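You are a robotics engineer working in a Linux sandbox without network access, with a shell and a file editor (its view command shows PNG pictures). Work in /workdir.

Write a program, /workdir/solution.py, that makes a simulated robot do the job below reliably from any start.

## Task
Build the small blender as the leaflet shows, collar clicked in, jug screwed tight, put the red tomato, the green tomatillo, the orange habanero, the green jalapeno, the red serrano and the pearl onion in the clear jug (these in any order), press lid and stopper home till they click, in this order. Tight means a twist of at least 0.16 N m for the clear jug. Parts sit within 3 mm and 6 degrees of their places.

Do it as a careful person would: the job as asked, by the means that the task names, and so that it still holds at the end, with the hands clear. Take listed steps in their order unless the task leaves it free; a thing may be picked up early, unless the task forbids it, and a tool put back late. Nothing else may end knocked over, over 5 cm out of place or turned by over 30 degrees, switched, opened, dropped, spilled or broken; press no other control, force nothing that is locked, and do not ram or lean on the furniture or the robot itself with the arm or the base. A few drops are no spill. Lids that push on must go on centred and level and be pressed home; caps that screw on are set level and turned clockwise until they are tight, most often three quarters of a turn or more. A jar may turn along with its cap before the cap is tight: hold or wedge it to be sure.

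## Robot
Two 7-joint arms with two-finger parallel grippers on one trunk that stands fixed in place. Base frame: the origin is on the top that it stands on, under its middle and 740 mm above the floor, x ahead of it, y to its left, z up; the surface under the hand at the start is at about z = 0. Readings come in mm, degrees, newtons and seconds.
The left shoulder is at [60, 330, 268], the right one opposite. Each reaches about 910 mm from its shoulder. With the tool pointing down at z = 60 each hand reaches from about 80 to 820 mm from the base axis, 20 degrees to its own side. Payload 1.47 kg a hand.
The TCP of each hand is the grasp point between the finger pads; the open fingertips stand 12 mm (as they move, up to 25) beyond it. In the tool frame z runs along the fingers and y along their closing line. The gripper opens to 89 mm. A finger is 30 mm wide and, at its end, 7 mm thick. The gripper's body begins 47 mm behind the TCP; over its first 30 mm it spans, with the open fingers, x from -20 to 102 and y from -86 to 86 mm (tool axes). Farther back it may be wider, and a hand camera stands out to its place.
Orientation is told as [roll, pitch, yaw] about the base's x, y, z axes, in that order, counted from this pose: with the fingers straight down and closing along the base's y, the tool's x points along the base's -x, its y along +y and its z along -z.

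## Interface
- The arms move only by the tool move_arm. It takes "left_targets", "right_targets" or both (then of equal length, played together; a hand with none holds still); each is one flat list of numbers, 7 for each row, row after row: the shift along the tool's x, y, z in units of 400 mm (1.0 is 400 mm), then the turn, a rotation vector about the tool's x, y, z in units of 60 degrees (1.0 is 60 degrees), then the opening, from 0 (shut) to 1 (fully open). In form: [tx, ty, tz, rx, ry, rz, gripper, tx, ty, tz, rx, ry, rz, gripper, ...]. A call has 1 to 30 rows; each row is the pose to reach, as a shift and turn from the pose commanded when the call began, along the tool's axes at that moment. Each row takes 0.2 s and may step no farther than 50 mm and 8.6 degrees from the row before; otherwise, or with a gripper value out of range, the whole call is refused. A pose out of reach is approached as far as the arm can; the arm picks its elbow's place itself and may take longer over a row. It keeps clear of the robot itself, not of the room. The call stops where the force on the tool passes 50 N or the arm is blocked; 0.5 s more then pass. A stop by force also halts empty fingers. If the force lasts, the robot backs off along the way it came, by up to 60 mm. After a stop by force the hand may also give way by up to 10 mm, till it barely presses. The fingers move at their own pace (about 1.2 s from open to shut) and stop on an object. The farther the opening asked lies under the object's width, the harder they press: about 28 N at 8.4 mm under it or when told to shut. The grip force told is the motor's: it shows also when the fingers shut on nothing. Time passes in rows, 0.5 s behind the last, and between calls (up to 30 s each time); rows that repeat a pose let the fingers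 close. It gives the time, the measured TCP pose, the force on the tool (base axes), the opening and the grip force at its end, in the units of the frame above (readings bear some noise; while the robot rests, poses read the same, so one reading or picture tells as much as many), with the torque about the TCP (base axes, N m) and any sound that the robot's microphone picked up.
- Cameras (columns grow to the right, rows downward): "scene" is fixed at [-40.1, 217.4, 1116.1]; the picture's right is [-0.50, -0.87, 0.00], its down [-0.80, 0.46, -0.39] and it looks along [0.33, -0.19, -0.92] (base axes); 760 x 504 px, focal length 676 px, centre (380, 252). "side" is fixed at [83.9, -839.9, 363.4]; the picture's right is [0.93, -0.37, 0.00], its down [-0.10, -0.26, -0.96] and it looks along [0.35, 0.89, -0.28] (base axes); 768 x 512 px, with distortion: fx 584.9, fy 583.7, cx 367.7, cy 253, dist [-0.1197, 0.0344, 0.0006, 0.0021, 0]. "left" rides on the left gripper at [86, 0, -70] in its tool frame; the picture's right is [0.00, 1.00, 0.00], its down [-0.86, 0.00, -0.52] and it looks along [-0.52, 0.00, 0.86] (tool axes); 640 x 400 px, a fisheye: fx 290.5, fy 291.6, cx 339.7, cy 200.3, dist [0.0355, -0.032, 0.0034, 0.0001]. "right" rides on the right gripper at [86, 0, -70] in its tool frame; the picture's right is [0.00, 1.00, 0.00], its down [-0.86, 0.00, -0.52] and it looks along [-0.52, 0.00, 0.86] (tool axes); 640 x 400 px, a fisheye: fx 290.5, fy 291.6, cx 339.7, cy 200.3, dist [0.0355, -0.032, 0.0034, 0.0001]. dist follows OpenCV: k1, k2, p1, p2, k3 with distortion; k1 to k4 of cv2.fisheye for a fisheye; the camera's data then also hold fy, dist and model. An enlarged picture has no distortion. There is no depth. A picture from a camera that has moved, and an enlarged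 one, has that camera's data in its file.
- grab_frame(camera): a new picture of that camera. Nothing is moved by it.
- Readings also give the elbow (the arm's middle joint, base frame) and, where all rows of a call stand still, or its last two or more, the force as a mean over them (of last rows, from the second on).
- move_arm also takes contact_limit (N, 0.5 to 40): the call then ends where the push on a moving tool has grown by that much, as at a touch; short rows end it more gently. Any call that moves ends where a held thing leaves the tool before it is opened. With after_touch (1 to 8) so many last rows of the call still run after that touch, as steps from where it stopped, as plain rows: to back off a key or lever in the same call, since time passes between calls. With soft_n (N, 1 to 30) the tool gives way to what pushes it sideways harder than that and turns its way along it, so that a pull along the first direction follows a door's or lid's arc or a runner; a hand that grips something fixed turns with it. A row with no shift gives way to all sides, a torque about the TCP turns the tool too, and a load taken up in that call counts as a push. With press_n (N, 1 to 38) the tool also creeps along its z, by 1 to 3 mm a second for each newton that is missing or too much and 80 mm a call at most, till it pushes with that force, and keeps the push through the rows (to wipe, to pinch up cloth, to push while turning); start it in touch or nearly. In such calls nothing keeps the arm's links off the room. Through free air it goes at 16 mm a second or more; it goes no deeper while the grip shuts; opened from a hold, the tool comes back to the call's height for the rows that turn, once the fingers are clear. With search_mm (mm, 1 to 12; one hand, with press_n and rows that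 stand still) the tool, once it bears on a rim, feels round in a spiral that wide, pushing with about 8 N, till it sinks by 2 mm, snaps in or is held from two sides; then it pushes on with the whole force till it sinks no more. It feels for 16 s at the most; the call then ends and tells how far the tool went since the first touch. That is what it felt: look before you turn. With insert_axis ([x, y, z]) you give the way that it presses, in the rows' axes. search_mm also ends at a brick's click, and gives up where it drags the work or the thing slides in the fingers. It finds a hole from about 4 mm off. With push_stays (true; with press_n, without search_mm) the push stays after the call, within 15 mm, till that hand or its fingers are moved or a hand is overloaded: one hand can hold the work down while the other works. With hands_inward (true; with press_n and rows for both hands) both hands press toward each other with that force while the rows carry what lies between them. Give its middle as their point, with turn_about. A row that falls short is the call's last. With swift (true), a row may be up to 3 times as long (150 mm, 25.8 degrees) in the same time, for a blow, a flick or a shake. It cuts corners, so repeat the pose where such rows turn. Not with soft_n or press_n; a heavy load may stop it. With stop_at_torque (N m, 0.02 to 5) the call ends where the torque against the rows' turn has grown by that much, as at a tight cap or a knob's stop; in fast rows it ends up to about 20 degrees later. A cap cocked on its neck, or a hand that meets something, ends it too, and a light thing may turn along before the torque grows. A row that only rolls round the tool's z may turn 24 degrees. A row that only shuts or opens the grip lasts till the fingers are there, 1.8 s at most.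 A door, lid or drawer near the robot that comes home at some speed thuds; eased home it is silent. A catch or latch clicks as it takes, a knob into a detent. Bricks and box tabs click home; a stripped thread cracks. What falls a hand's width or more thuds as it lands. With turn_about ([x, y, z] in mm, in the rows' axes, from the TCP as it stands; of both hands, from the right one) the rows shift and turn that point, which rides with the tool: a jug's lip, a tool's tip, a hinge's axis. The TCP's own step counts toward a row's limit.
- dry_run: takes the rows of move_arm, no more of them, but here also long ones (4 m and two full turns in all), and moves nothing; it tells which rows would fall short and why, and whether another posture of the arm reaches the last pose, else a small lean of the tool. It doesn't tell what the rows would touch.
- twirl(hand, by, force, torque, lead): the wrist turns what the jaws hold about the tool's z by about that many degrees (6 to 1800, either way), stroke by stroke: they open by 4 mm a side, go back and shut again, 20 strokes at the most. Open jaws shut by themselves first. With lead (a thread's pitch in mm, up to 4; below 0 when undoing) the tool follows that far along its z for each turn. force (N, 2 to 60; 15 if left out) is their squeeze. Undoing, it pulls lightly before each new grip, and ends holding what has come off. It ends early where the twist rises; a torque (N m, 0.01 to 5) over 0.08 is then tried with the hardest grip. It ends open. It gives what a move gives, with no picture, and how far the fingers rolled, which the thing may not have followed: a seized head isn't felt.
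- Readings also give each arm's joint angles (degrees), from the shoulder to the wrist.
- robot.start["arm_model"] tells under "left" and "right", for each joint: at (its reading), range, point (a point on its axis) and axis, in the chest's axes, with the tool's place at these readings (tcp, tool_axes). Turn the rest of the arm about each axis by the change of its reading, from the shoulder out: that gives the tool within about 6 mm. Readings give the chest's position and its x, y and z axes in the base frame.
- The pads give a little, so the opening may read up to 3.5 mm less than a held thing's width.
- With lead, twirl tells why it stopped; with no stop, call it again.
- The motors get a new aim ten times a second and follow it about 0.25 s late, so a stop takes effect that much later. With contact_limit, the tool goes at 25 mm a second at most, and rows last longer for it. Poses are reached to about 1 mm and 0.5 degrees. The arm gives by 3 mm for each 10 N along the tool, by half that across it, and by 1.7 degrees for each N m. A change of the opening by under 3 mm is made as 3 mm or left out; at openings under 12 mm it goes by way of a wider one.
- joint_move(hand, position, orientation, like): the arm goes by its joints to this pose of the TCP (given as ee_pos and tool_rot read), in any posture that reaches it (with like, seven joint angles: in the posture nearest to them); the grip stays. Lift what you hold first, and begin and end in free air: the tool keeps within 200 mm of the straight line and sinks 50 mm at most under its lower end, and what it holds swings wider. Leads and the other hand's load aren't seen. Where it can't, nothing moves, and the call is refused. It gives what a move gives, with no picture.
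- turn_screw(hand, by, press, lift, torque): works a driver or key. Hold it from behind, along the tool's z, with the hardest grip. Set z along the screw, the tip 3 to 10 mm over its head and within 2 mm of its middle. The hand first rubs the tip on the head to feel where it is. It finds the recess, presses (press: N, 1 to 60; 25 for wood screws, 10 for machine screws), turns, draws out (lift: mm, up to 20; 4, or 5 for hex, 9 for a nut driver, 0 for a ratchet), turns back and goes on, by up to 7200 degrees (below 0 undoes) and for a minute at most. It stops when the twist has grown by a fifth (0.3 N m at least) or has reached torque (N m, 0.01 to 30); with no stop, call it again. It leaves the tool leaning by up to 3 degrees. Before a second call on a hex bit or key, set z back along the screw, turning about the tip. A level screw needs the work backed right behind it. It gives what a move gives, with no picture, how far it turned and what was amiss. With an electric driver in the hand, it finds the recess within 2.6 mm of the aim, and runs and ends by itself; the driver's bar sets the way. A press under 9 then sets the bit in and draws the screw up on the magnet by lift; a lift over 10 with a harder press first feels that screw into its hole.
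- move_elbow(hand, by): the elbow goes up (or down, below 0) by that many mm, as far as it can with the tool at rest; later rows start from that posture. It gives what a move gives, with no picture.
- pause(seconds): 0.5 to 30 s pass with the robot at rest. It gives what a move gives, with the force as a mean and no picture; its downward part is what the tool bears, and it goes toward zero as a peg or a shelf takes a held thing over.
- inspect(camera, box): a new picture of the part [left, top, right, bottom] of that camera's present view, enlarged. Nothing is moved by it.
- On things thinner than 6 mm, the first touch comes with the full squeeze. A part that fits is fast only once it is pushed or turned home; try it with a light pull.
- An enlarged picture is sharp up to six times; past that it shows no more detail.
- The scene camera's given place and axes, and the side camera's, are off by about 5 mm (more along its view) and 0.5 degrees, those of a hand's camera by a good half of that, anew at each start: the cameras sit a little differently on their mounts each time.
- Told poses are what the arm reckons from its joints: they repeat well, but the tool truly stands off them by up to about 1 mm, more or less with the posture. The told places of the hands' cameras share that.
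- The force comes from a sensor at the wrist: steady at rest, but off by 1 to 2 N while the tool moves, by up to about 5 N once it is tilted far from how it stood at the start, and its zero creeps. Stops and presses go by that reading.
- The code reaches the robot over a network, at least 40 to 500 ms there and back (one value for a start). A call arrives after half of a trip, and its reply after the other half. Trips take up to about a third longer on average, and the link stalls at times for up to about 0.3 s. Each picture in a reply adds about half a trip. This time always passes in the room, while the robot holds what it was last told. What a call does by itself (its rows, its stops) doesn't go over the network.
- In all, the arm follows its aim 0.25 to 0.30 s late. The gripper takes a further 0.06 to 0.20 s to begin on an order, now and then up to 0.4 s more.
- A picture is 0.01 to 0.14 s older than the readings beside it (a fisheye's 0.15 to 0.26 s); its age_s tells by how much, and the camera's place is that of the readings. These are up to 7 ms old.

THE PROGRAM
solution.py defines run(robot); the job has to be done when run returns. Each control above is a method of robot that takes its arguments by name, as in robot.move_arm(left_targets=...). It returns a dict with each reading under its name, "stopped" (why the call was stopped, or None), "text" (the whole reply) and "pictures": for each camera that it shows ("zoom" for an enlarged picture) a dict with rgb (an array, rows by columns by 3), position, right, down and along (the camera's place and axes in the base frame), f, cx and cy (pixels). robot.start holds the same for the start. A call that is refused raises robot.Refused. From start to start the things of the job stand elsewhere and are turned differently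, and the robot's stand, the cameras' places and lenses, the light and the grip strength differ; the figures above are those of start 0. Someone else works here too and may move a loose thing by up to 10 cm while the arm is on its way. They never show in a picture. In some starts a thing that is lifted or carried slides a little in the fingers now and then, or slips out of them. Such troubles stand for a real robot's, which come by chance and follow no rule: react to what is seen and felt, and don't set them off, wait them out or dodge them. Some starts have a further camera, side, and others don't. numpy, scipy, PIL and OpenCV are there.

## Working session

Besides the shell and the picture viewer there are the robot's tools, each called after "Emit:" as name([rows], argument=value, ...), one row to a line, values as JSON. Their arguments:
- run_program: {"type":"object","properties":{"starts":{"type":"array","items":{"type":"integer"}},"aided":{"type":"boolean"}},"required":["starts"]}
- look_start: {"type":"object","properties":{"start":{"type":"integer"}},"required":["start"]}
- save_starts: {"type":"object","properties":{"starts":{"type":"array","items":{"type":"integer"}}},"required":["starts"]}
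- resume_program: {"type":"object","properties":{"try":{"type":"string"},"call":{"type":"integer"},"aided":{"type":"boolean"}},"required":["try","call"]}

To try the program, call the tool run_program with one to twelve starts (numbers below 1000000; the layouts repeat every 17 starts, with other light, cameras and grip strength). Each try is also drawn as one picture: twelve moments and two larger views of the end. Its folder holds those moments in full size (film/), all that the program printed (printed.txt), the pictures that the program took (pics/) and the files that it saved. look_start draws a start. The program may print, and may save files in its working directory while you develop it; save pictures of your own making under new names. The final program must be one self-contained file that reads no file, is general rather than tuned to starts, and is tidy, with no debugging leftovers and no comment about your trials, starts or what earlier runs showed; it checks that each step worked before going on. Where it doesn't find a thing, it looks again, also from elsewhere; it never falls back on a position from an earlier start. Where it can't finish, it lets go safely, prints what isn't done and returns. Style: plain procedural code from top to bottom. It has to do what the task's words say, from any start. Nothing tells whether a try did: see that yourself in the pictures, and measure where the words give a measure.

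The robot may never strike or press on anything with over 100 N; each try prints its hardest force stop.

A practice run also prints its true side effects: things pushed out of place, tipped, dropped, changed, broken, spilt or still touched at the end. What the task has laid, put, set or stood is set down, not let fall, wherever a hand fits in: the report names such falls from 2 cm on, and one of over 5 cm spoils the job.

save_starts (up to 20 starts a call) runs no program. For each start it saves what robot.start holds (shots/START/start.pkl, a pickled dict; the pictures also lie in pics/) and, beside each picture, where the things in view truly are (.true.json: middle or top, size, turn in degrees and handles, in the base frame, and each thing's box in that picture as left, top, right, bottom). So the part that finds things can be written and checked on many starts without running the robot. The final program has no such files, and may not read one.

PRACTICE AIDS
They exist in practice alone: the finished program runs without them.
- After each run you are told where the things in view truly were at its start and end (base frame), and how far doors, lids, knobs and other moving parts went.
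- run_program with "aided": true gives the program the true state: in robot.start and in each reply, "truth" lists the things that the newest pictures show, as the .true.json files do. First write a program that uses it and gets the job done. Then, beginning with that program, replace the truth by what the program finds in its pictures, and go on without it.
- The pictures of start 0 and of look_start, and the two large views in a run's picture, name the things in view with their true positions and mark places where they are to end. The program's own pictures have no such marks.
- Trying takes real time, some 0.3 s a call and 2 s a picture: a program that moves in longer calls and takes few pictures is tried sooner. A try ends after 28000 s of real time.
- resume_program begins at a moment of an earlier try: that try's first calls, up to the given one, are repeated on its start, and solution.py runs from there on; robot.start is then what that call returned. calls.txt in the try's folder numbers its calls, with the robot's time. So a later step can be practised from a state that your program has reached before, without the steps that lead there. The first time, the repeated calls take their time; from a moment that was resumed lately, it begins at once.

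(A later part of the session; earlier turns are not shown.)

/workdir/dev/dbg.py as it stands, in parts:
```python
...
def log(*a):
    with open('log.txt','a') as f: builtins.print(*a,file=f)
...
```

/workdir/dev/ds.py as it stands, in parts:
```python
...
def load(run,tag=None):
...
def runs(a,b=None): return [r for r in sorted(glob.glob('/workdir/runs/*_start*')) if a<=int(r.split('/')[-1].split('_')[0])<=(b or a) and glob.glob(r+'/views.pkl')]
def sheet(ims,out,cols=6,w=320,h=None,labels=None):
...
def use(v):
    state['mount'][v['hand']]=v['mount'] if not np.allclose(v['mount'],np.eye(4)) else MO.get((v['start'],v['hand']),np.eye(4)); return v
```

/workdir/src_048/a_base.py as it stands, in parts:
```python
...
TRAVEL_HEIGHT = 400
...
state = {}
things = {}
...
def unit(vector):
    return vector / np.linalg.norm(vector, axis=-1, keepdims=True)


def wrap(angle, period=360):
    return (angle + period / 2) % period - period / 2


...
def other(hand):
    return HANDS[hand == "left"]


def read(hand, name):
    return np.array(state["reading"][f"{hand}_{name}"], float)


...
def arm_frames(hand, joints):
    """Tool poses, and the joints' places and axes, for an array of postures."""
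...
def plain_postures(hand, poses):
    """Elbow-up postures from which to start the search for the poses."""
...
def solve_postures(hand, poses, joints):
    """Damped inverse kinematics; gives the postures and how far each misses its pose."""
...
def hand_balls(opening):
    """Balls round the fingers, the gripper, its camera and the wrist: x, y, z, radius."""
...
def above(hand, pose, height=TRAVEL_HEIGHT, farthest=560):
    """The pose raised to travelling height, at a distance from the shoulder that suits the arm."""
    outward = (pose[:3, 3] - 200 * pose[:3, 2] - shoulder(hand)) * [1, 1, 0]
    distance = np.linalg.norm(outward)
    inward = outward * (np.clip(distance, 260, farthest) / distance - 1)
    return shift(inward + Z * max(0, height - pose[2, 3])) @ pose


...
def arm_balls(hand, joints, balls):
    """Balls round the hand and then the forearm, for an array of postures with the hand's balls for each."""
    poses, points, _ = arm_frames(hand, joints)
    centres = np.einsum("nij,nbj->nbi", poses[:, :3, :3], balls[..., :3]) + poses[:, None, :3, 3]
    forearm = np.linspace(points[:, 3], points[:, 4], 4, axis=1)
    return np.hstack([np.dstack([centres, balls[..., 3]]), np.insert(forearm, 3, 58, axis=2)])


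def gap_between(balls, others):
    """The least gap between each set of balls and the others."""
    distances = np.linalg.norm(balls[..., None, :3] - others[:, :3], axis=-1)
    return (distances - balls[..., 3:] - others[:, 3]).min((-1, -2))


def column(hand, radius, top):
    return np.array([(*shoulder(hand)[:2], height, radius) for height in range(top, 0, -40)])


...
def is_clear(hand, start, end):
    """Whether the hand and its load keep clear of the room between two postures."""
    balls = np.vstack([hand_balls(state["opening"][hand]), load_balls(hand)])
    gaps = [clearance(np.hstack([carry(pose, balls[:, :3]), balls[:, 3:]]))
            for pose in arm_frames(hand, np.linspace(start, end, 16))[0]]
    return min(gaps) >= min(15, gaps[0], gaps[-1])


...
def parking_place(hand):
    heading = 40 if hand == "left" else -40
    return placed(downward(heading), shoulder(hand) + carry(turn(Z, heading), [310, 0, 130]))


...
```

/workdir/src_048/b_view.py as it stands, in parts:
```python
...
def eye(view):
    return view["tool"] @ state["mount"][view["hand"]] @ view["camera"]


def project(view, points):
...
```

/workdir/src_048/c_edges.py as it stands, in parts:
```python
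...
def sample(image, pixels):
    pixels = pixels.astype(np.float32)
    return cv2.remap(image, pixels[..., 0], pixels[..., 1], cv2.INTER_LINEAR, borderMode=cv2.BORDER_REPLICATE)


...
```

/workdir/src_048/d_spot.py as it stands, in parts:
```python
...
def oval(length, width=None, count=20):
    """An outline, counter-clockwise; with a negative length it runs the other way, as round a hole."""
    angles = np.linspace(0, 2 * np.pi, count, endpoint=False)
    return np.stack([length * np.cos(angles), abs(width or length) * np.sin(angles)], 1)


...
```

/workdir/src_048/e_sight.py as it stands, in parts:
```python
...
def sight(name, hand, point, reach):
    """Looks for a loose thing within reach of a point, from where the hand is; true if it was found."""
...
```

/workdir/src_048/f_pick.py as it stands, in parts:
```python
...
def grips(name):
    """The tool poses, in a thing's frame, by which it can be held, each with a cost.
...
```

```bash
cd /workdir && awk '$1>=440 && $1<=460' runs/048_start28/log.txt | grep start_on; awk '$1>=466 && $1<=486' runs/048_start64/log.txt | grep start_on; cat > dev/t46.py <<'E'
exec(open('/workdir/dev/ds.py').read())
def case(run,holder,zax,xax,tj,tp,no):
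    v=[v for v in load('/workdir/runs/'+run,'sight_hanging')][no]
    things.clear(); things.update(v['things']); helper=other(holder)
    P=np.eye(4); P[:3,2]=unit(np.array(zax)); P[:3,0]=unit(np.array(xax)); P[:3,1]=np.cross(P[:3,2],P[:3,0])
    best=min((g for g,_ in grips('jug')),key=lambda g:np.linalg.norm((things['jug']@g-P)[:3,:3]))
    P=things['jug']@best
    J,miss=solve_postures(holder,P[None],plain_postures(holder,P[None])); print('holder',P[:3,3],J,miss)
    other_arm=arm_balls(holder,J,hand_balls(9)[None])[0]
    pk=parking_place(helper); J0=solve_postures(helper,pk[None],plain_postures(helper,pk[None]))[0][0]; tj=np.array(tj)
    postures = J0 + np.outer((0.5, 0.2, 0.8), tj - J0)
    vias = np.array([above(helper, via, TRAVEL_HEIGHT + 50, 330) for via in arm_frames(helper, postures)[0]])
    VJ=solve_postures(helper,vias,postures)[0]
    state['opening'][helper]=88.8
    for nm,s in zip(('direct','v1','v2','v3'),[J0,*VJ]):
        path=np.linspace(s,tj,12); A=arm_balls(helper,path,np.tile(hand_balls(88.8),(12,1,1)))
        print(nm,is_clear(helper,s,tj),gap_between(A,other_arm).round(), 'own', gap_between(A[:,:-4],column(helper,70,330)).min().round())
    print('elbows',arm_frames(helper,tj[None])[1][0,3],arm_frames(holder,J)[1][0,3],'wrists',arm_frames(helper,tj[None])[1][0,5],arm_frames(holder,J)[1][0,5])
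import re
def axes(run,t0,t1):
    for l in open(f'/workdir/runs/{run}/log.txt'):
        if 'start_on' in l and 'yaw' in l and t0<=float(l.split()[0])<=t1:
            m=re.findall(r'\[([^\]]*)\]',l); return [list(map(float,x.split())) for x in m[-2:]]
case('048_start28','right',*axes('048_start28',440,460),[75.31,-4.94,1.46,124.29,-38.56,41.88,-108.18],0,0)
case('048_start64','left',*axes('048_start64',466,486),[95.57,-19.23,3.2,133.29,-34.87,74.91,-69.4],0,6)
E
python3 dev/t46.py
```

```text
   448       start_on : right total 0.1 {'yaw': 255} z-axis [-0.71  0.1  -0.7 ] x-axis [ 0.67 -0.23 -0.71]
   475       start_on : left total 6.9 {'yaw': 105} z-axis [ 0.68  0.19 -0.71] x-axis [0.71 0.05 0.7 ]
holder [ 423.73 -217.27  274.07] [[  8.31  17.74   0.56  90.15  12.52 115.5   26.62]] [0.]
direct True [497. 517. 534. 512. 439. 348. 263. 193. 147.  81.  75. 118.] own 235.0
v1 True [362. 322. 285. 250. 221. 191. 143. 109.  87.  87. 108. 118.] own 244.0
v2 True [535. 529. 476. 404. 331. 262. 205. 165. 105.  72.  83. 118.] own 259.0
v3 True [208. 187. 168. 152. 134. 120. 112. 110. 116. 121. 117. 118.] own 266.0
elbows [ 65.67 303.6  564.54] [ 197.89 -309.23  531.16] wrists [142.94 -23.94 464.18] [ 543.46 -255.42  499.66]
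holder [328.99 -12.25 275.4 ] [[ 69.6  -11.51   2.79 130.51 -49.2   68.31 100.94]] [0.]
direct False [215. 235. 232. 221. 175. 121.  34. -19. -45. -93. -41.  30.] own 204.0
v1 True [118.  76.  35.   4.  -4.  -8. -30. -62. -88. -55. -12.  30.] own 211.0
v2 True [243. 234. 208. 163. 100.  25. -48. -23. -60. -82. -31.  30.] own 211.0
v3 True [-60. -75. -62. -69. -64. -71. -65. -53. -34. -14.   8.  30.] own 211.0
elbows [  61.7  -376.94  562.04] [ 55.23 335.88 565.68] wrists [ 11.56 -36.32 492.99] [158.47  14.95 467.35]
```

```bash
cd /workdir && sed -i 's/^    best=min/    P=turn(Z,70)@P\n    best=min/' dev/t46.py && python3 dev/t46.py
```

```text
holder [ 372.8  -236.79  273.96] [[ 33.34   1.86   0.04 111.46 -21.44 107.04 -18.5 ]] [0.]
direct True [425. 440. 416. 375. 319. 236. 150.  81.  34.  -8.   9.  60.] own 235.0
v1 True [199. 162. 126.  94.  70.  59.   4. -18.   3.   2.  37.  60.] own 244.0
v2 True [413. 380. 344. 277. 208. 137.  76.  44. -21.  -7.   8.  60.] own 259.0
v3 True [39. 20.  7.  5. 16. 16. 23. 25. 29. 40. 53. 60.] own 266.0
elbows [ 65.67 303.6  564.54] [ 111.88 -295.75  559.25] wrists [142.94 -23.94 464.18] [ 400.13 -105.84  494.83]
holder [368.21  25.65 275.3 ] [[ 60.88  20.43  -1.63  87.47 -25.24 109.55 135.09]] [0.]
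direct False [235. 221. 177. 120.  68.  18. -55. -73. -82. -19.  23.  95.] own 204.0
v1 True [  7. -19. -53. -82. -62. -68. -77. -40. -18.  12.  52.  95.] own 211.0
v2 True [177. 130.  85.  41.  -1. -47. -82. -79. -59. -18.  31.  95.] own 211.0
v3 True [-48. -59. -57. -42. -22.  -5.   2.  15.  32.  52.  73.  95.] own 211.0
elbows [  61.7  -376.94  562.04] [135.09 198.5  524.36] wrists [ 11.56 -36.32 492.99] [ 313.64 -102.26  492.83]
```

```bash
cd /workdir && awk '$1>=272 && $1<=400' runs/048_start29/log.txt | grep "start_on" | cut -c1-150; cat > dev/t47.py <<'E'
exec(open('/workdir/dev/ds.py').read())
vs=[v for v in load('/workdir/runs/048_start29') if v['no'] in (27,28,30,32)]
vs+=[v for v in load('/workdir/runs/048_start64','sight_hanging')][:4]
sheet([255*(v['rgb']/255.)**0.7 for v in vs],'m1.png',4,480,420,[f"{v['no']} {v['tag']}" for v in vs])
E
python3 dev/t47.py; grep -E " (32[0-9]|33[01])\.[0-9] s" runs/048_start29/calls.txt
```

```text
   280       start_on : right total 6.2 {} z-axis [ 0.24  0.51 -0.83] x-axis [0.31 0.77 0.56]
   314       start_on : right total 10.5 {} z-axis [-0.3   0.45 -0.84] x-axis [-0.49  0.69  0.54]
   353       start_on : left total 23.8 {} z-axis [-0.29  0.45 -0.84] x-axis [-0.48  0.7   0.54]
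   384       start_on : right total 6.6 {} z-axis [ 0.58  0.07 -0.81] x-axis [0.81 0.12 0.58]
223 321.1 s move_arm
224 322.8 s move_arm
225 323.9 s move_arm
226 325.0 s move_arm
227 326.0 s move_arm
228 327.1 s move_arm
229 328.3 s move_arm
230 330.1 s move_arm
231 331.2 s move_arm
```

View /workdir/my/m1.png

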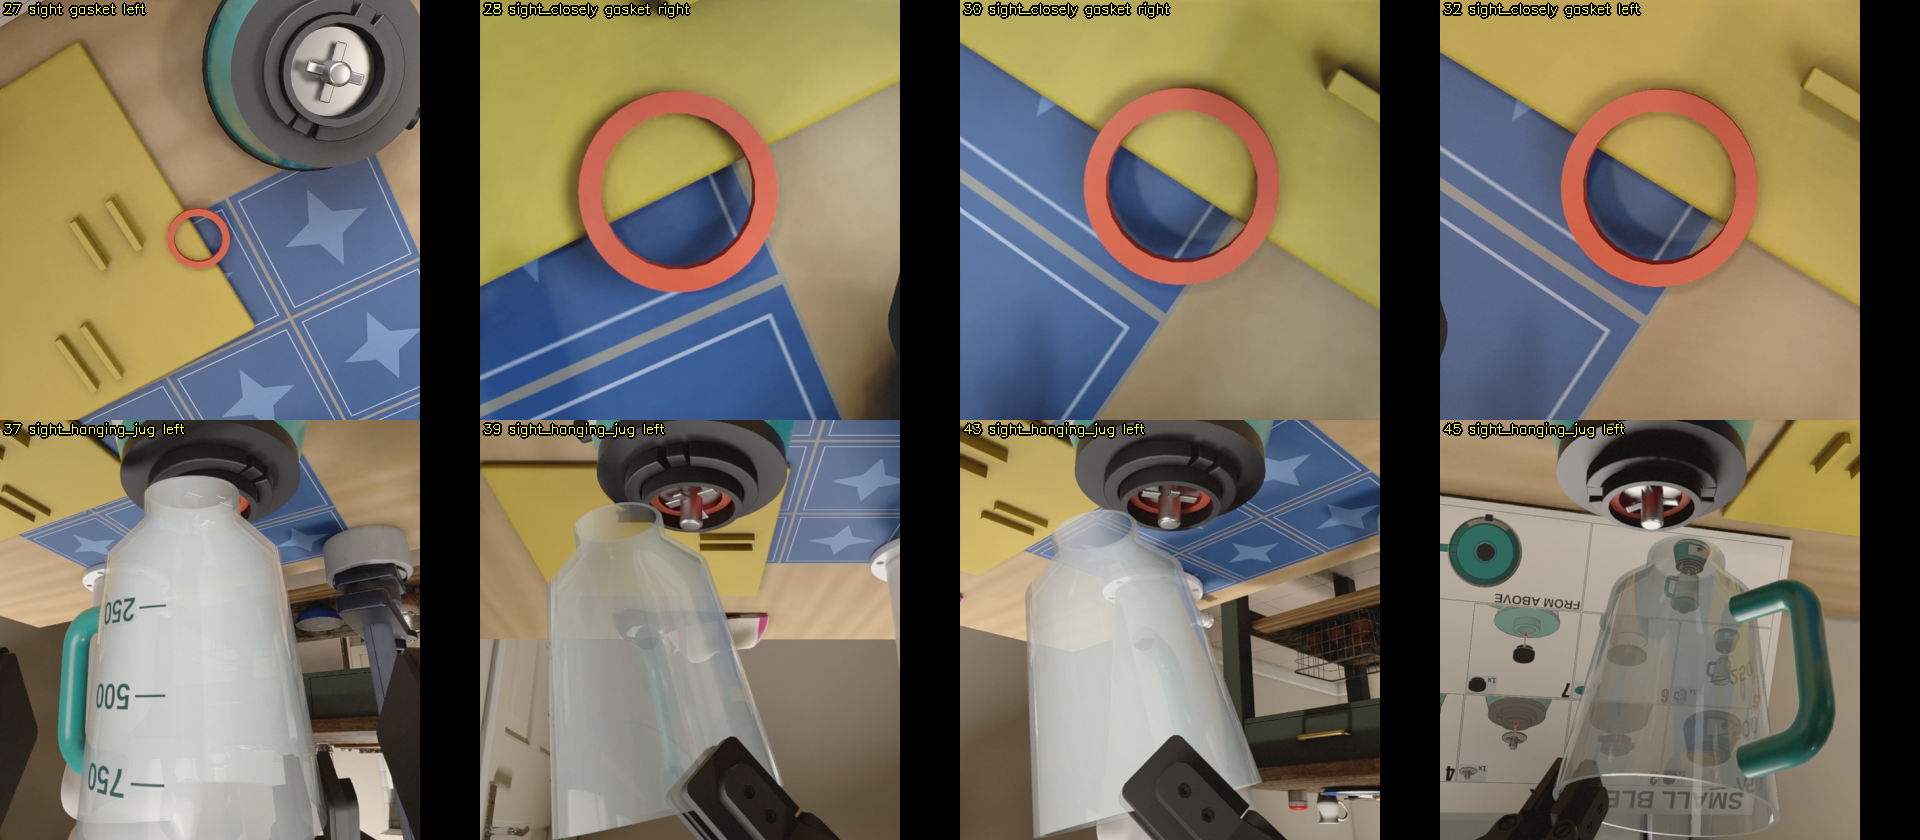

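```bash
cd /workdir && cat > dev/t48.py <<'E'
exec(open('/workdir/dev/ds.py').read())
R={}
for r in runs(39)+runs(43,44)+runs(48): R[int(r.split('start')[-1])]=r
D={}
for r in R.values():
    for v in load(r,'sight(_closely)? '):
        n=v['tag'].split()[1]; use(v)
        if n not in v['raw'] or n in('collar','rotor','stopper','jug'): continue
        t=v['raw'][n]; c=np.array(t['centre'],float)
        if c[2]>60: continue
        P={'lid':np.insert(oval(48),2,-2,axis=1),'gasket':np.insert(oval(21.3),2,2,axis=1),'motor':np.insert(oval(47),2,40,axis=1)}.get(n,np.insert(oval({'tomato':13,'tomatillo':12,'onion':10,'habanero':8}.get(n,4)),2,5,axis=1))+c
        px=project(v,P)
        if not ((px>5)&(px<np.array(v['rgb'].shape[1::-1])-5)).all(): continue
        col=np.median(sample(v['rgb'].astype(np.float32),px[None])[0],0)
        D.setdefault(n,[]).append(col)
pickle.dump(D,open('/workdir/my/cols.pkl','wb'))
def hs(c):
    c=c.astype(np.float32); return cv2.cvtColor(c[None],cv2.COLOR_RGB2HSV)[0,:,0],(c.max(1)-c.min(1))/(c.max(1)+12)
for n,c in D.items():
    c=np.array(c); o=f'{n:10s} {len(c)} val {np.percentile(c.max(1),[0,50,100]).round()}'
    for k,g in dict(none=(0,0),warm=(0.08,-0.1),cool=(-0.1,0.12)).items():
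        h,s=hs(np.clip(c*np.exp([g[0],0,g[1]]),0,255)); h=wrap(h-100)+100
        o+=f' | {k} hue {np.percentile(h,[2,50,98]).round()} sat {np.percentile(s,[2,50,98])}'
    print(o)
E
OMP_NUM_THREADS=1 python3 dev/t48.py
```

```text
motor      36 val [ 48.  83. 117.] | none hue [-31.  28.  84.] sat [0.02 0.11 0.29] | warm hue [23. 29. 36.] sat [0.15 0.23 0.39] | cool hue [  6. 215. 261.] sat [0.01 0.08 0.17]
gasket     78 val [100. 201. 255.] | none hue [ 8. 10. 14.] sat [0.59 0.72 0.8 ] | warm hue [ 8. 11. 14.] sat [0.62 0.75 0.83] | cool hue [ 5.  9. 13.] sat [0.5  0.66 0.77]
tomato     64 val [105. 214. 254.] | none hue [ 6. 14. 18.] sat [0.65 0.81 0.88] | warm hue [ 6. 13. 19.] sat [0.68 0.83 0.89] | cool hue [ 6. 14. 19.] sat [0.57 0.77 0.86]
tomatillo  66 val [ 75. 178. 253.] | none hue [61. 72. 82.] sat [0.6  0.68 0.75] | warm hue [55. 66. 76.] sat [0.64 0.7  0.77] | cool hue [70. 80. 90.] sat [0.56 0.64 0.73]
onion      62 val [113. 240. 255.] | none hue [ 31.  45. 206.] sat [0.   0.12 0.26] | warm hue [30. 38. 60.] sat [0.09 0.24 0.37] | cool hue [ 46. 181. 207.] sat [0.03 0.09 0.17]
habanero   64 val [127. 235. 255.] | none hue [26. 33. 47.] sat [0.33 0.81 0.91] | warm hue [24. 31. 48.] sat [0.42 0.83 0.92] | cool hue [29. 36. 62.] sat [0.18 0.77 0.9 ]
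jalapeno   62 val [ 54. 128. 207.] | none hue [ 96. 104. 115.] sat [0.43 0.67 0.74] | warm hue [ 89. 100. 109.] sat [0.48 0.69 0.76] | cool hue [101. 111. 123.] sat [0.37 0.64 0.72]
serrano    64 val [108. 196. 255.] | none hue [1. 3. 6.] sat [0.59 0.85 0.9 ] | warm hue [1. 4. 8.] sat [0.64 0.87 0.91] | cool hue [-2.  3.  5.] sat [0.5  0.83 0.88]
lid        66 val [ 82. 178. 243.] | none hue [156. 172. 183.] sat [0.21 0.51 0.71] | warm hue [116. 161. 170.] sat [0.16 0.47 0.69] | cool hue [174. 184. 192.] sat [0.3  0.56 0.73]
```

```bash
cd /workdir && wc -l src/*.py && cat mk.sh && cat src/a_base.py
```

```text
  445 src/a_base.py
   47 src/b_view.py
  220 src/c_edges.py
  118 src/d_spot.py
  277 src/e_sight.py
  212 src/f_pick.py
  262 src/g_place.py
   83 src/h_run.py
 1664 total
#!/bin/bash
# mk.sh [dev script]: builds solution.py from src/, with the dev helpers if a script is named
cd /workdir
if [ -z "$1" ]; then cat src/*.py > solution.py; else cat src/*.py dev/dbg.py $(for f in "$@"; do echo dev/$f.py; done) > solution.py; fi
python3 -m py_compile solution.py
"""Builds the small blender, fills it with the vegetables and closes it.

Lengths are in mm, angles in degrees and forces in N. A pose is a 4 x 4 matrix.
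A part's own frame has its origin in the middle of its foot and z along its axis.
"""
import cv2
import numpy as np
from scipy import ndimage, optimize
from scipy.spatial.transform import Rotation

HANDS = ("left", "right")
X, Y, Z = np.eye(3)
FULL_OPENING = 88.8
TRAVEL_HEIGHT = 400
TABLE_DEPTH = 715
VEGETABLES = ("tomato", "tomatillo", "onion", "habanero", "jalapeno", "serrano")

# Cylinders round each thing, for keeping clear of it: x of the axis, radius, foot, top.
BULK = {
    "motor": [(0, 80, 0, 50), (0, 62, 0, 92), (0, 38, 0, 104)],
    "collar": [(0, 38, 0, 8), (0, 29, 0, 20)],
    "rotor": [(0, 24, 0, 20), (0, 7, 0, 37)],
    "gasket": [(0, 24, 0, 4)],
    "jug": [(0, 25, 0, 20), (0, 46, 25, 80), (0, 52, 80, 149), (70, 12, 50, 141), (88, 9, 50, 141)],
    "lid": [(0, 57, 0, 13), (0, 23, 0, 28)],
    "stopper": [(0, 19, 0, 24)],
    "tomato": [(0, 21, 0, 36)],
    "tomatillo": [(0, 19, 0, 31)],
    "onion": [(0, 17, 0, 31)],
    "habanero": [(0, 15, 0, 30)],
    "jalapeno": [(-15, 11, 0, 20), (0, 11, 0, 20), (15, 11, 0, 20)],
    "serrano": [(-17, 9, 0, 16), (0, 9, 0, 16), (17, 9, 0, 16)],
}

state = {}
things = {}


class Trouble(Exception):
    """The job can't be carried on."""


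class Slipped(Exception):
    """A hand has lost what it held."""


# ---------------------------------------------------------------- geometry

def unit(vector):
    return vector / np.linalg.norm(vector, axis=-1, keepdims=True)


def wrap(angle, period=360):
    return (angle + period / 2) % period - period / 2


def bearing(vector):
    return np.degrees(np.arctan2(vector[..., 1], vector[..., 0]))


def slant(pose):
    """The angle between a pose's z and the vertical."""
    return np.degrees(np.arccos(np.clip(pose[2, 2], -1, 1)))


def shift(*by):
    pose = np.eye(4)
    pose[:3, 3] = np.hstack(by)
    return pose


def turn(axis, angle=1):
    pose = np.eye(4)
    pose[:3, :3] = Rotation.from_rotvec(np.multiply(axis, angle), degrees=True).as_matrix()
    return pose


def placed(pose, position):
    return shift(position - pose[:3, 3]) @ pose


def carry(pose, points):
    return np.asarray(points) @ pose[:3, :3].T + pose[:3, 3]


def relative(origin, pose):
    return np.linalg.inv(origin) @ pose


def rotation_of(pose):
    return Rotation.from_matrix(pose[..., :3, :3]).as_rotvec(degrees=True)


def between(start, end, share):
    step = relative(start, end)
    return start @ shift(share * step[:3, 3]) @ turn(rotation_of(step), share)


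def downward(heading, pitch=0):
    """Fingers down, the camera's side toward heading; pitch swings the tips to that side."""
    return turn(Z, heading) @ turn(Y, -pitch) @ turn(X, 180)


def tip_reach(opening):
    """How far the fingertips stand beyond the TCP."""
    return np.sqrt(55 ** 2 - (opening / 2 - 8.9) ** 2) - 30


# ---------------------------------------------------------------- robot calls

def call(name, **arguments):
    reply = getattr(state["robot"], name)(**arguments)
    if "left_ee_pos" in reply:
        state["reading"] = reply
        state["heard"] += str(reply.get("heard") or "")
        for hand in HANDS:
            if state["held"][hand]:
                keep_hold(hand)
    return reply


def other(hand):
    return HANDS[hand == "left"]


def read(hand, name):
    return np.array(state["reading"][f"{hand}_{name}"], float)


def tool(hand):
    pose = shift(read(hand, "ee_pos"))
    angles = Rotation.from_euler("xyz", read(hand, "tool_rot"), degrees=True)
    pose[:3, :3] = angles.as_matrix() @ np.diag([-1.0, 1, -1])
    return pose


def force(hand):
    return read(hand, "mean force" if f"{hand}_mean force" in state["reading"] else "contact_force")


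def row(hand, step, opening=None):
    opening = state["opening"][hand] if opening is None else opening
    return [*step[:3, 3] / 400, *rotation_of(step) / 60, np.clip(opening / FULL_OPENING, 0, 1)]


def play(hand, rows, **options):
    """Runs the rows; true if they ran to their end."""
    reply = call("move_arm", **{f"{hand}_targets": np.ravel(rows).tolist()}, **options)
    return not reply["stopped"] and "out of reach" not in reply["text"]


def move(hand, goal, pace=40, hold=0, **options):
    """Moves the tool straight to a pose, at most pace mm a row."""
    step = relative(tool(hand), goal)
    count = int(max(np.linalg.norm(step[:3, 3]) / pace, np.linalg.norm(rotation_of(step)) / 7)) + 1
    if count + hold > 30:
        halfway = between(tool(hand), goal, 0.5)
        return move(hand, halfway, pace, **options) and move(hand, goal, pace, hold, **options)
    shares = np.minimum(np.arange(1, count + hold + 1) / count, 1)
    return play(hand, [row(hand, between(np.eye(4), step, share)) for share in shares], **options)


def nudge(hand, by, **options):
    return move(hand, shift(by) @ tool(hand), **options)


def settle(hand, goal, within=0.3, pace=15):
    """Moves to a pose and works off what friction in the joints leaves, at the foot of a held thing or at the TCP."""
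    point = state["held"][hand][1][:3, 3] if state["held"][hand] else np.zeros(3)
    for count in range(6):
        miss = carry(goal, point) - carry(tool(hand), point)
        if count and np.linalg.norm(miss) < within:
            break
        if not move(hand, goal if count < 2 else shift(miss) @ tool(hand), pace, hold=1):
            return False
    return True


def touch(hand, goal, limit=3):
    """Creeps to a pose until the tool meets something; true if it did."""
    for _ in range(8):
        before = tool(hand)[:3, 3]
        if move(hand, goal, 4, contact_limit=limit):
            return False
        if np.linalg.norm(goal[:3, 3] - before) - np.linalg.norm(goal[:3, 3] - tool(hand)[:3, 3]) < 1:
            break
    return True


def wait(hand, rows=3, **options):
    return play(hand, [row(hand, np.eye(4))] * rows, **options)


def set_opening(hand, opening):
    state["opening"][hand] = opening
    wait(hand, 1)
    return float(read(hand, "grip_width"))


# ---------------------------------------------------------------- planning

def shoulder(hand):
    return np.add(state["arms"][hand]["point"][0], read_chest())


def read_chest():
    return np.array(state["reading"]["chest position"])


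def arm_frames(hand, joints):
    """Tool poses, and the joints' places and axes, for an array of postures."""
    arm = state["arms"][hand]
    pose = np.tile(shift(read_chest()), (len(joints), 1, 1))
    points, axes = np.zeros((2, len(joints), 7, 3))
    for i, (point, axis) in enumerate(zip(np.array(arm["point"]), unit(np.array(arm["axis"])))):
        points[:, i] = pose[:, :3, :3] @ point + pose[:, :3, 3]
        axes[:, i] = pose[:, :3, :3] @ axis
        swing = Rotation.from_rotvec(np.outer(joints[:, i] - arm["at"][i], axis), degrees=True)
        pose[:, :3, :3] = pose[:, :3, :3] @ swing.as_matrix()
        pose[:, :3, 3] = points[:, i] - pose[:, :3, :3] @ point
    end = shift(arm["tcp"])
    end[:3, :3] = np.transpose(arm["tool_axes"])
    return pose @ end, points, axes


def plain_postures(hand, poses):
    """Elbow-up postures from which to start the search for the poses."""
    side = 1 if hand == "right" else -1
    azimuth = bearing(poses[:, :3, 3] - 200 * poses[:, :3, 2] - shoulder(hand))
    heading = np.degrees(np.arctan2(poses[:, 1, 0] + poses[:, 0, 1], poses[:, 0, 0] - poses[:, 1, 1]))
    joints = np.tile([0.0, 0, 0, 110, 0, 70, 0], (len(poses), 1))
    joints[:, 0] = side * azimuth
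    joints[:, 6] = np.clip(side * wrap(azimuth - heading), -160, 160)
    return joints


def solve_postures(hand, poses, joints):
    """Damped inverse kinematics; gives the postures and how far each misses its pose."""
    low, high = np.transpose(state["arms"][hand]["range"])
    for count in range(24):
        now, points, axes = arm_frames(hand, joints)
        miss = np.hstack([poses[:, :3, 3] - now[:, :3, 3], 3.5 * rotation_of(poses @ np.linalg.inv(now))])
        size = np.linalg.norm(miss, axis=1)
        effect = np.dstack([np.cross(axes, now[:, None, :3, 3] - points), 200 * axes])
        inverse = effect @ np.linalg.inv(effect.transpose(0, 2, 1) @ effect + 100 * np.eye(6))
        relax = np.radians(joints) * [0, 0, -0.3, 0, -0.1, 0, 0] * (count < 16)
        wanted = miss * np.minimum(1, 150 / (size + 1e-6))[:, None] - np.einsum("nj,njk->nk", relax, effect)
        joints = np.clip(joints + np.degrees(relax + np.einsum("njk,nk->nj", inverse, wanted)), low + 3, high - 3)
    return joints, size


def load_balls(hand):
    """Balls round what a hand holds, in its tool's frame."""
    if not state["held"][hand]:
        return np.zeros((0, 4))
    name, held = state["held"][hand]
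    return np.array([(*carry(held, (x, 0, (foot + top) / 2)), max(radius, (top - foot) / 2))
                     for x, radius, foot, top in BULK[name]])


def hand_balls(opening):
    """Balls round the fingers, the gripper, its camera and the wrist: x, y, z, radius."""
    tip, half = tip_reach(opening), opening / 2
    balls = [(x, half + 3.5, tip - 4, 4) for x in (-11, 0, 11)]
    balls += [(x, half + 7, tip - z, 8) for x in (-7, 7) for z in (20, 36)]
    balls += [(0, 41 + 0.31 * opening, z, 17) for z in (-42, -68)] + [(0, 18, -92, 38)]
    balls += [(x, -y, z, radius) for x, y, z, radius in balls]
    return np.array(balls + [(85, 0, -78, 27), (50, 0, -110, 22), (0, 0, -150, 46), (0, 0, -205, 50)])


def clearance(balls, ignore=()):
    """The least gap between each set of balls and the table or the things on it."""
    centres, radii = balls[..., :3], balls[..., 3]
    gaps = np.where(radii > 5, np.minimum(centres[..., 2], TABLE_DEPTH - centres[..., 0]), np.inf)
    for name in things.keys() - set(ignore):
        x, y, z = np.moveaxis(carry(np.linalg.inv(things[name]), centres), -1, 0)
        if name == "leaflet":
            gaps = np.minimum(gaps, np.max([0.58 * z - 0.81 * x, abs(y) - 220, z - 265], axis=0) - 10)
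        for middle, radius, foot, top in BULK.get(name, []):
            out, over = np.hypot(x - middle, y) - radius, np.maximum(z - top, foot - z)
            gap = np.hypot(np.maximum(out, 0), np.maximum(over, 0)) + np.minimum(np.maximum(out, over), 0)
            gaps = np.minimum(gaps, gap)
    return (gaps - radii).min(-1)


def above(hand, pose, height=TRAVEL_HEIGHT, farthest=560):
    """The pose raised to travelling height, at a distance from the shoulder that suits the arm."""
    outward = (pose[:3, 3] - 200 * pose[:3, 2] - shoulder(hand)) * [1, 1, 0]
    distance = np.linalg.norm(outward)
    inward = outward * (np.clip(distance, 260, farthest) / distance - 1)
    return shift(inward + Z * max(0, height - pose[2, 3])) @ pose


def option(hand, path, opening, cost=0, **notes):
    return dict(hand=hand, path=path, opening=opening, cost=cost + state["handicap"][hand], **notes)


def dearness(way):
    """A ranked way's cost, raised where the hand has tried before, most of all if turned alike."""
    steps = [relative(way["path"][-1], tried["path"][-1]) for tried in state["tried"] if tried["hand"] == way["hand"]]
    return way["total"] + sum(2 + 10 * np.exp(-np.sum(rotation_of(step) ** 2) / 35 ** 2)
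                              for step in steps if np.linalg.norm(step[:3, 3]) < 110)


def arm_balls(hand, joints, balls):
    """Balls round the hand and then the forearm, for an array of postures with the hand's balls for each."""
    poses, points, _ = arm_frames(hand, joints)
    centres = np.einsum("nij,nbj->nbi", poses[:, :3, :3], balls[..., :3]) + poses[:, None, :3, 3]
    forearm = np.linspace(points[:, 3], points[:, 4], 4, axis=1)
    return np.hstack([np.dstack([centres, balls[..., 3]]), np.insert(forearm, 3, 58, axis=2)])


def gap_between(balls, others):
    """The least gap between each set of balls and the others."""
    distances = np.linalg.norm(balls[..., None, :3] - others[:, :3], axis=-1)
    return (distances - balls[..., 3:] - others[:, 3]).min((-1, -2))


def column(hand, radius, top):
    return np.array([(*shoulder(hand)[:2], height, radius) for height in range(top, 0, -40)])


def room_taken(hand):
    """Balls round an arm that the other must keep out of; an arm that isn't at work will be parked."""
    balls = column(hand, 125, 450)
    if state["busy"] == hand:
        arm = arm_balls(hand, read(hand, "joint angles")[None], hand_balls(state["opening"][hand])[None])[0]
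        balls = np.vstack([balls, arm + [0, 0, 0, 50]])
    return balls


def rank(options, ignore=()):
    """Sorts ways through a path of poses by posture and clearance, and drops those that won't do."""
    for hand in HANDS:
        own = [way for way in options if way["hand"] == hand]
        if not own:
            continue
        paths = np.array([way["path"] for way in own])
        balls = np.array([hand_balls(way["opening"]) for way in own])
        low, high = np.transpose(state["arms"][hand]["range"])
        joints = plain_postures(hand, paths[:, 0])
        worst, tightest = np.zeros(len(own)), np.full(len(own), np.inf)
        for i, poses in enumerate(paths.transpose(1, 0, 2, 3)):
            joints, miss = solve_postures(hand, poses, joints)
            if i == 0:
                first = joints
            arm = arm_balls(hand, joints, balls)
            tightest = np.min([tightest, clearance(arm, ignore), gap_between(arm, room_taken(other(hand))),
                               gap_between(arm[:, :-4], column(hand, 70, 330))], axis=0)
            margin = np.minimum(joints - low, high - joints)
            stretch = np.linalg.norm(arm[:, -1, :3] - shoulder(hand), axis=1)
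            strain = ((np.maximum(14 - margin, 0) / 6) ** 2).sum(1) + (np.maximum(stretch - 520, 0) / 70) ** 2
            strain += (joints[:, 2] / 35) ** 2 + (joints[:, 4] / 100) ** 2 + (joints[:, 6] / 85) ** 4
            strain += (np.maximum(20 - joints[:, 5], 0) / 20) ** 2
            worst = np.maximum(worst, np.where(miss < 1.5, strain, np.inf))
        for way, strain, gap, joints in zip(own, worst, tightest, first):
            way["joints"] = joints
            way["total"] = way["cost"] + strain + (max(18 - gap, 0) / 6) ** 2 if gap > 0 else np.inf
    return sorted((way for way in options if way["total"] < np.inf), key=dearness)


def rise(hand, height=TRAVEL_HEIGHT):
    """Goes up to travelling height, the first stretch straight."""
    if tool(hand)[2, 3] < height - 60:
        nudge(hand, Z * min(110, height - 60 - tool(hand)[2, 3]))
    if tool(hand)[2, 3] < height - 25:
        move(hand, above(hand, tool(hand), height))


def is_clear(hand, start, end):
    """Whether the hand and its load keep clear of the room between two postures."""
    balls = np.vstack([hand_balls(state["opening"][hand]), load_balls(hand)])
    gaps = [clearance(np.hstack([carry(pose, balls[:, :3]), balls[:, 3:]]))
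            for pose in arm_frames(hand, np.linspace(start, end, 16))[0]]
    return min(gaps) >= min(15, gaps[0], gaps[-1])


def swing(hand, pose, joints):
    """Goes by the joints to a pose in free air; false if the way isn't clear or the robot can't."""
    if not is_clear(hand, read(hand, "joint angles"), joints):
        return False
    angles = Rotation.from_matrix(pose[:3, :3] @ np.diag([-1.0, 1, -1])).as_euler("xyz", degrees=True)
    try:
        call("joint_move", hand=hand, position=pose[:3, 3].tolist(), orientation=angles.tolist(), like=joints.tolist())
    except state["robot"].Refused:
        return False
    return np.linalg.norm(tool(hand)[:3, 3] - pose[:3, 3]) < 10


def parking_place(hand):
    heading = 40 if hand == "left" else -40
    return placed(downward(heading), shoulder(hand) + carry(turn(Z, heading), [310, 0, 130]))


def travel(hand, pose, joints):
    """Swings to a pose, if need be by way of one that is higher and nearer to the shoulder, or of the parking place."""
    if swing(hand, pose, joints):
        return True
    postures = read(hand, "joint angles") + np.outer((0.5, 0.2, 0.8), joints - read(hand, "joint angles"))
    vias = [above(hand, via, TRAVEL_HEIGHT + 50, 330) for via in arm_frames(hand, postures)[0]]
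    vias = np.array([*vias, parking_place(hand)])
    postures = np.vstack([postures, plain_postures(hand, vias[-1:])])
    for via, posture, miss in zip(vias, *solve_postures(hand, vias, postures)):
        if miss < 1.5 and is_clear(hand, posture, joints) and swing(hand, via, posture):
            return swing(hand, pose, joints)
    return False


def park(hand):
    """Takes a hand out to its own side, clear of the work."""
    pose = parking_place(hand)
    if np.linalg.norm(tool(hand)[:3, 3] - pose[:3, 3]) > 30:
        rise(hand)
        travel(hand, pose, solve_postures(hand, pose[None], plain_postures(hand, pose[None]))[0][0])


def reaches(hand, path):
    """Asks the robot whether the hand gets through the path from where it is."""
    rows = [row(hand, relative(tool(hand), pose)) for pose in path]
    reply = call("dry_run", **{f"{hand}_targets": np.ravel(rows).tolist()})
    return not reply.get(f"{hand} hand would fall short")


def start_on(options, ignore=()):
    """Brings a hand to the start of the best way that the robot can follow, and gives that way."""
    ways = rank(options, ignore)
    for _ in range(min(8, len(ways))):
        way = ways.pop(0)
        hand, path = way["hand"], way["path"]
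        if state["busy"] != other(hand):
            park(other(hand))
        rise(hand, min(TRAVEL_HEIGHT, path[0][2, 3]))
        if travel(hand, path[0], way["joints"]) and (len(path) == 1 or reaches(hand, path[1:])):
            return way
        state["tried"].append(way)
        ways.sort(key=dearness)
    return None


def begin(robot):
    things.clear()
    state.update(robot=robot, reading=robot.start, arms=robot.start["arm_model"], heard="", built=["motor"],
                 leads={}, missed=[], tried=[], busy=None, tabs=1, held=dict.fromkeys(HANDS), handicap=dict.fromkeys(HANDS, 50),
                 opening=dict.fromkeys(HANDS, FULL_OPENING), mount=dict.fromkeys(HANDS, np.eye(4)))
    state["lens"] = {hand: as_view(robot.start["pictures"][hand], hand) for hand in HANDS}
```

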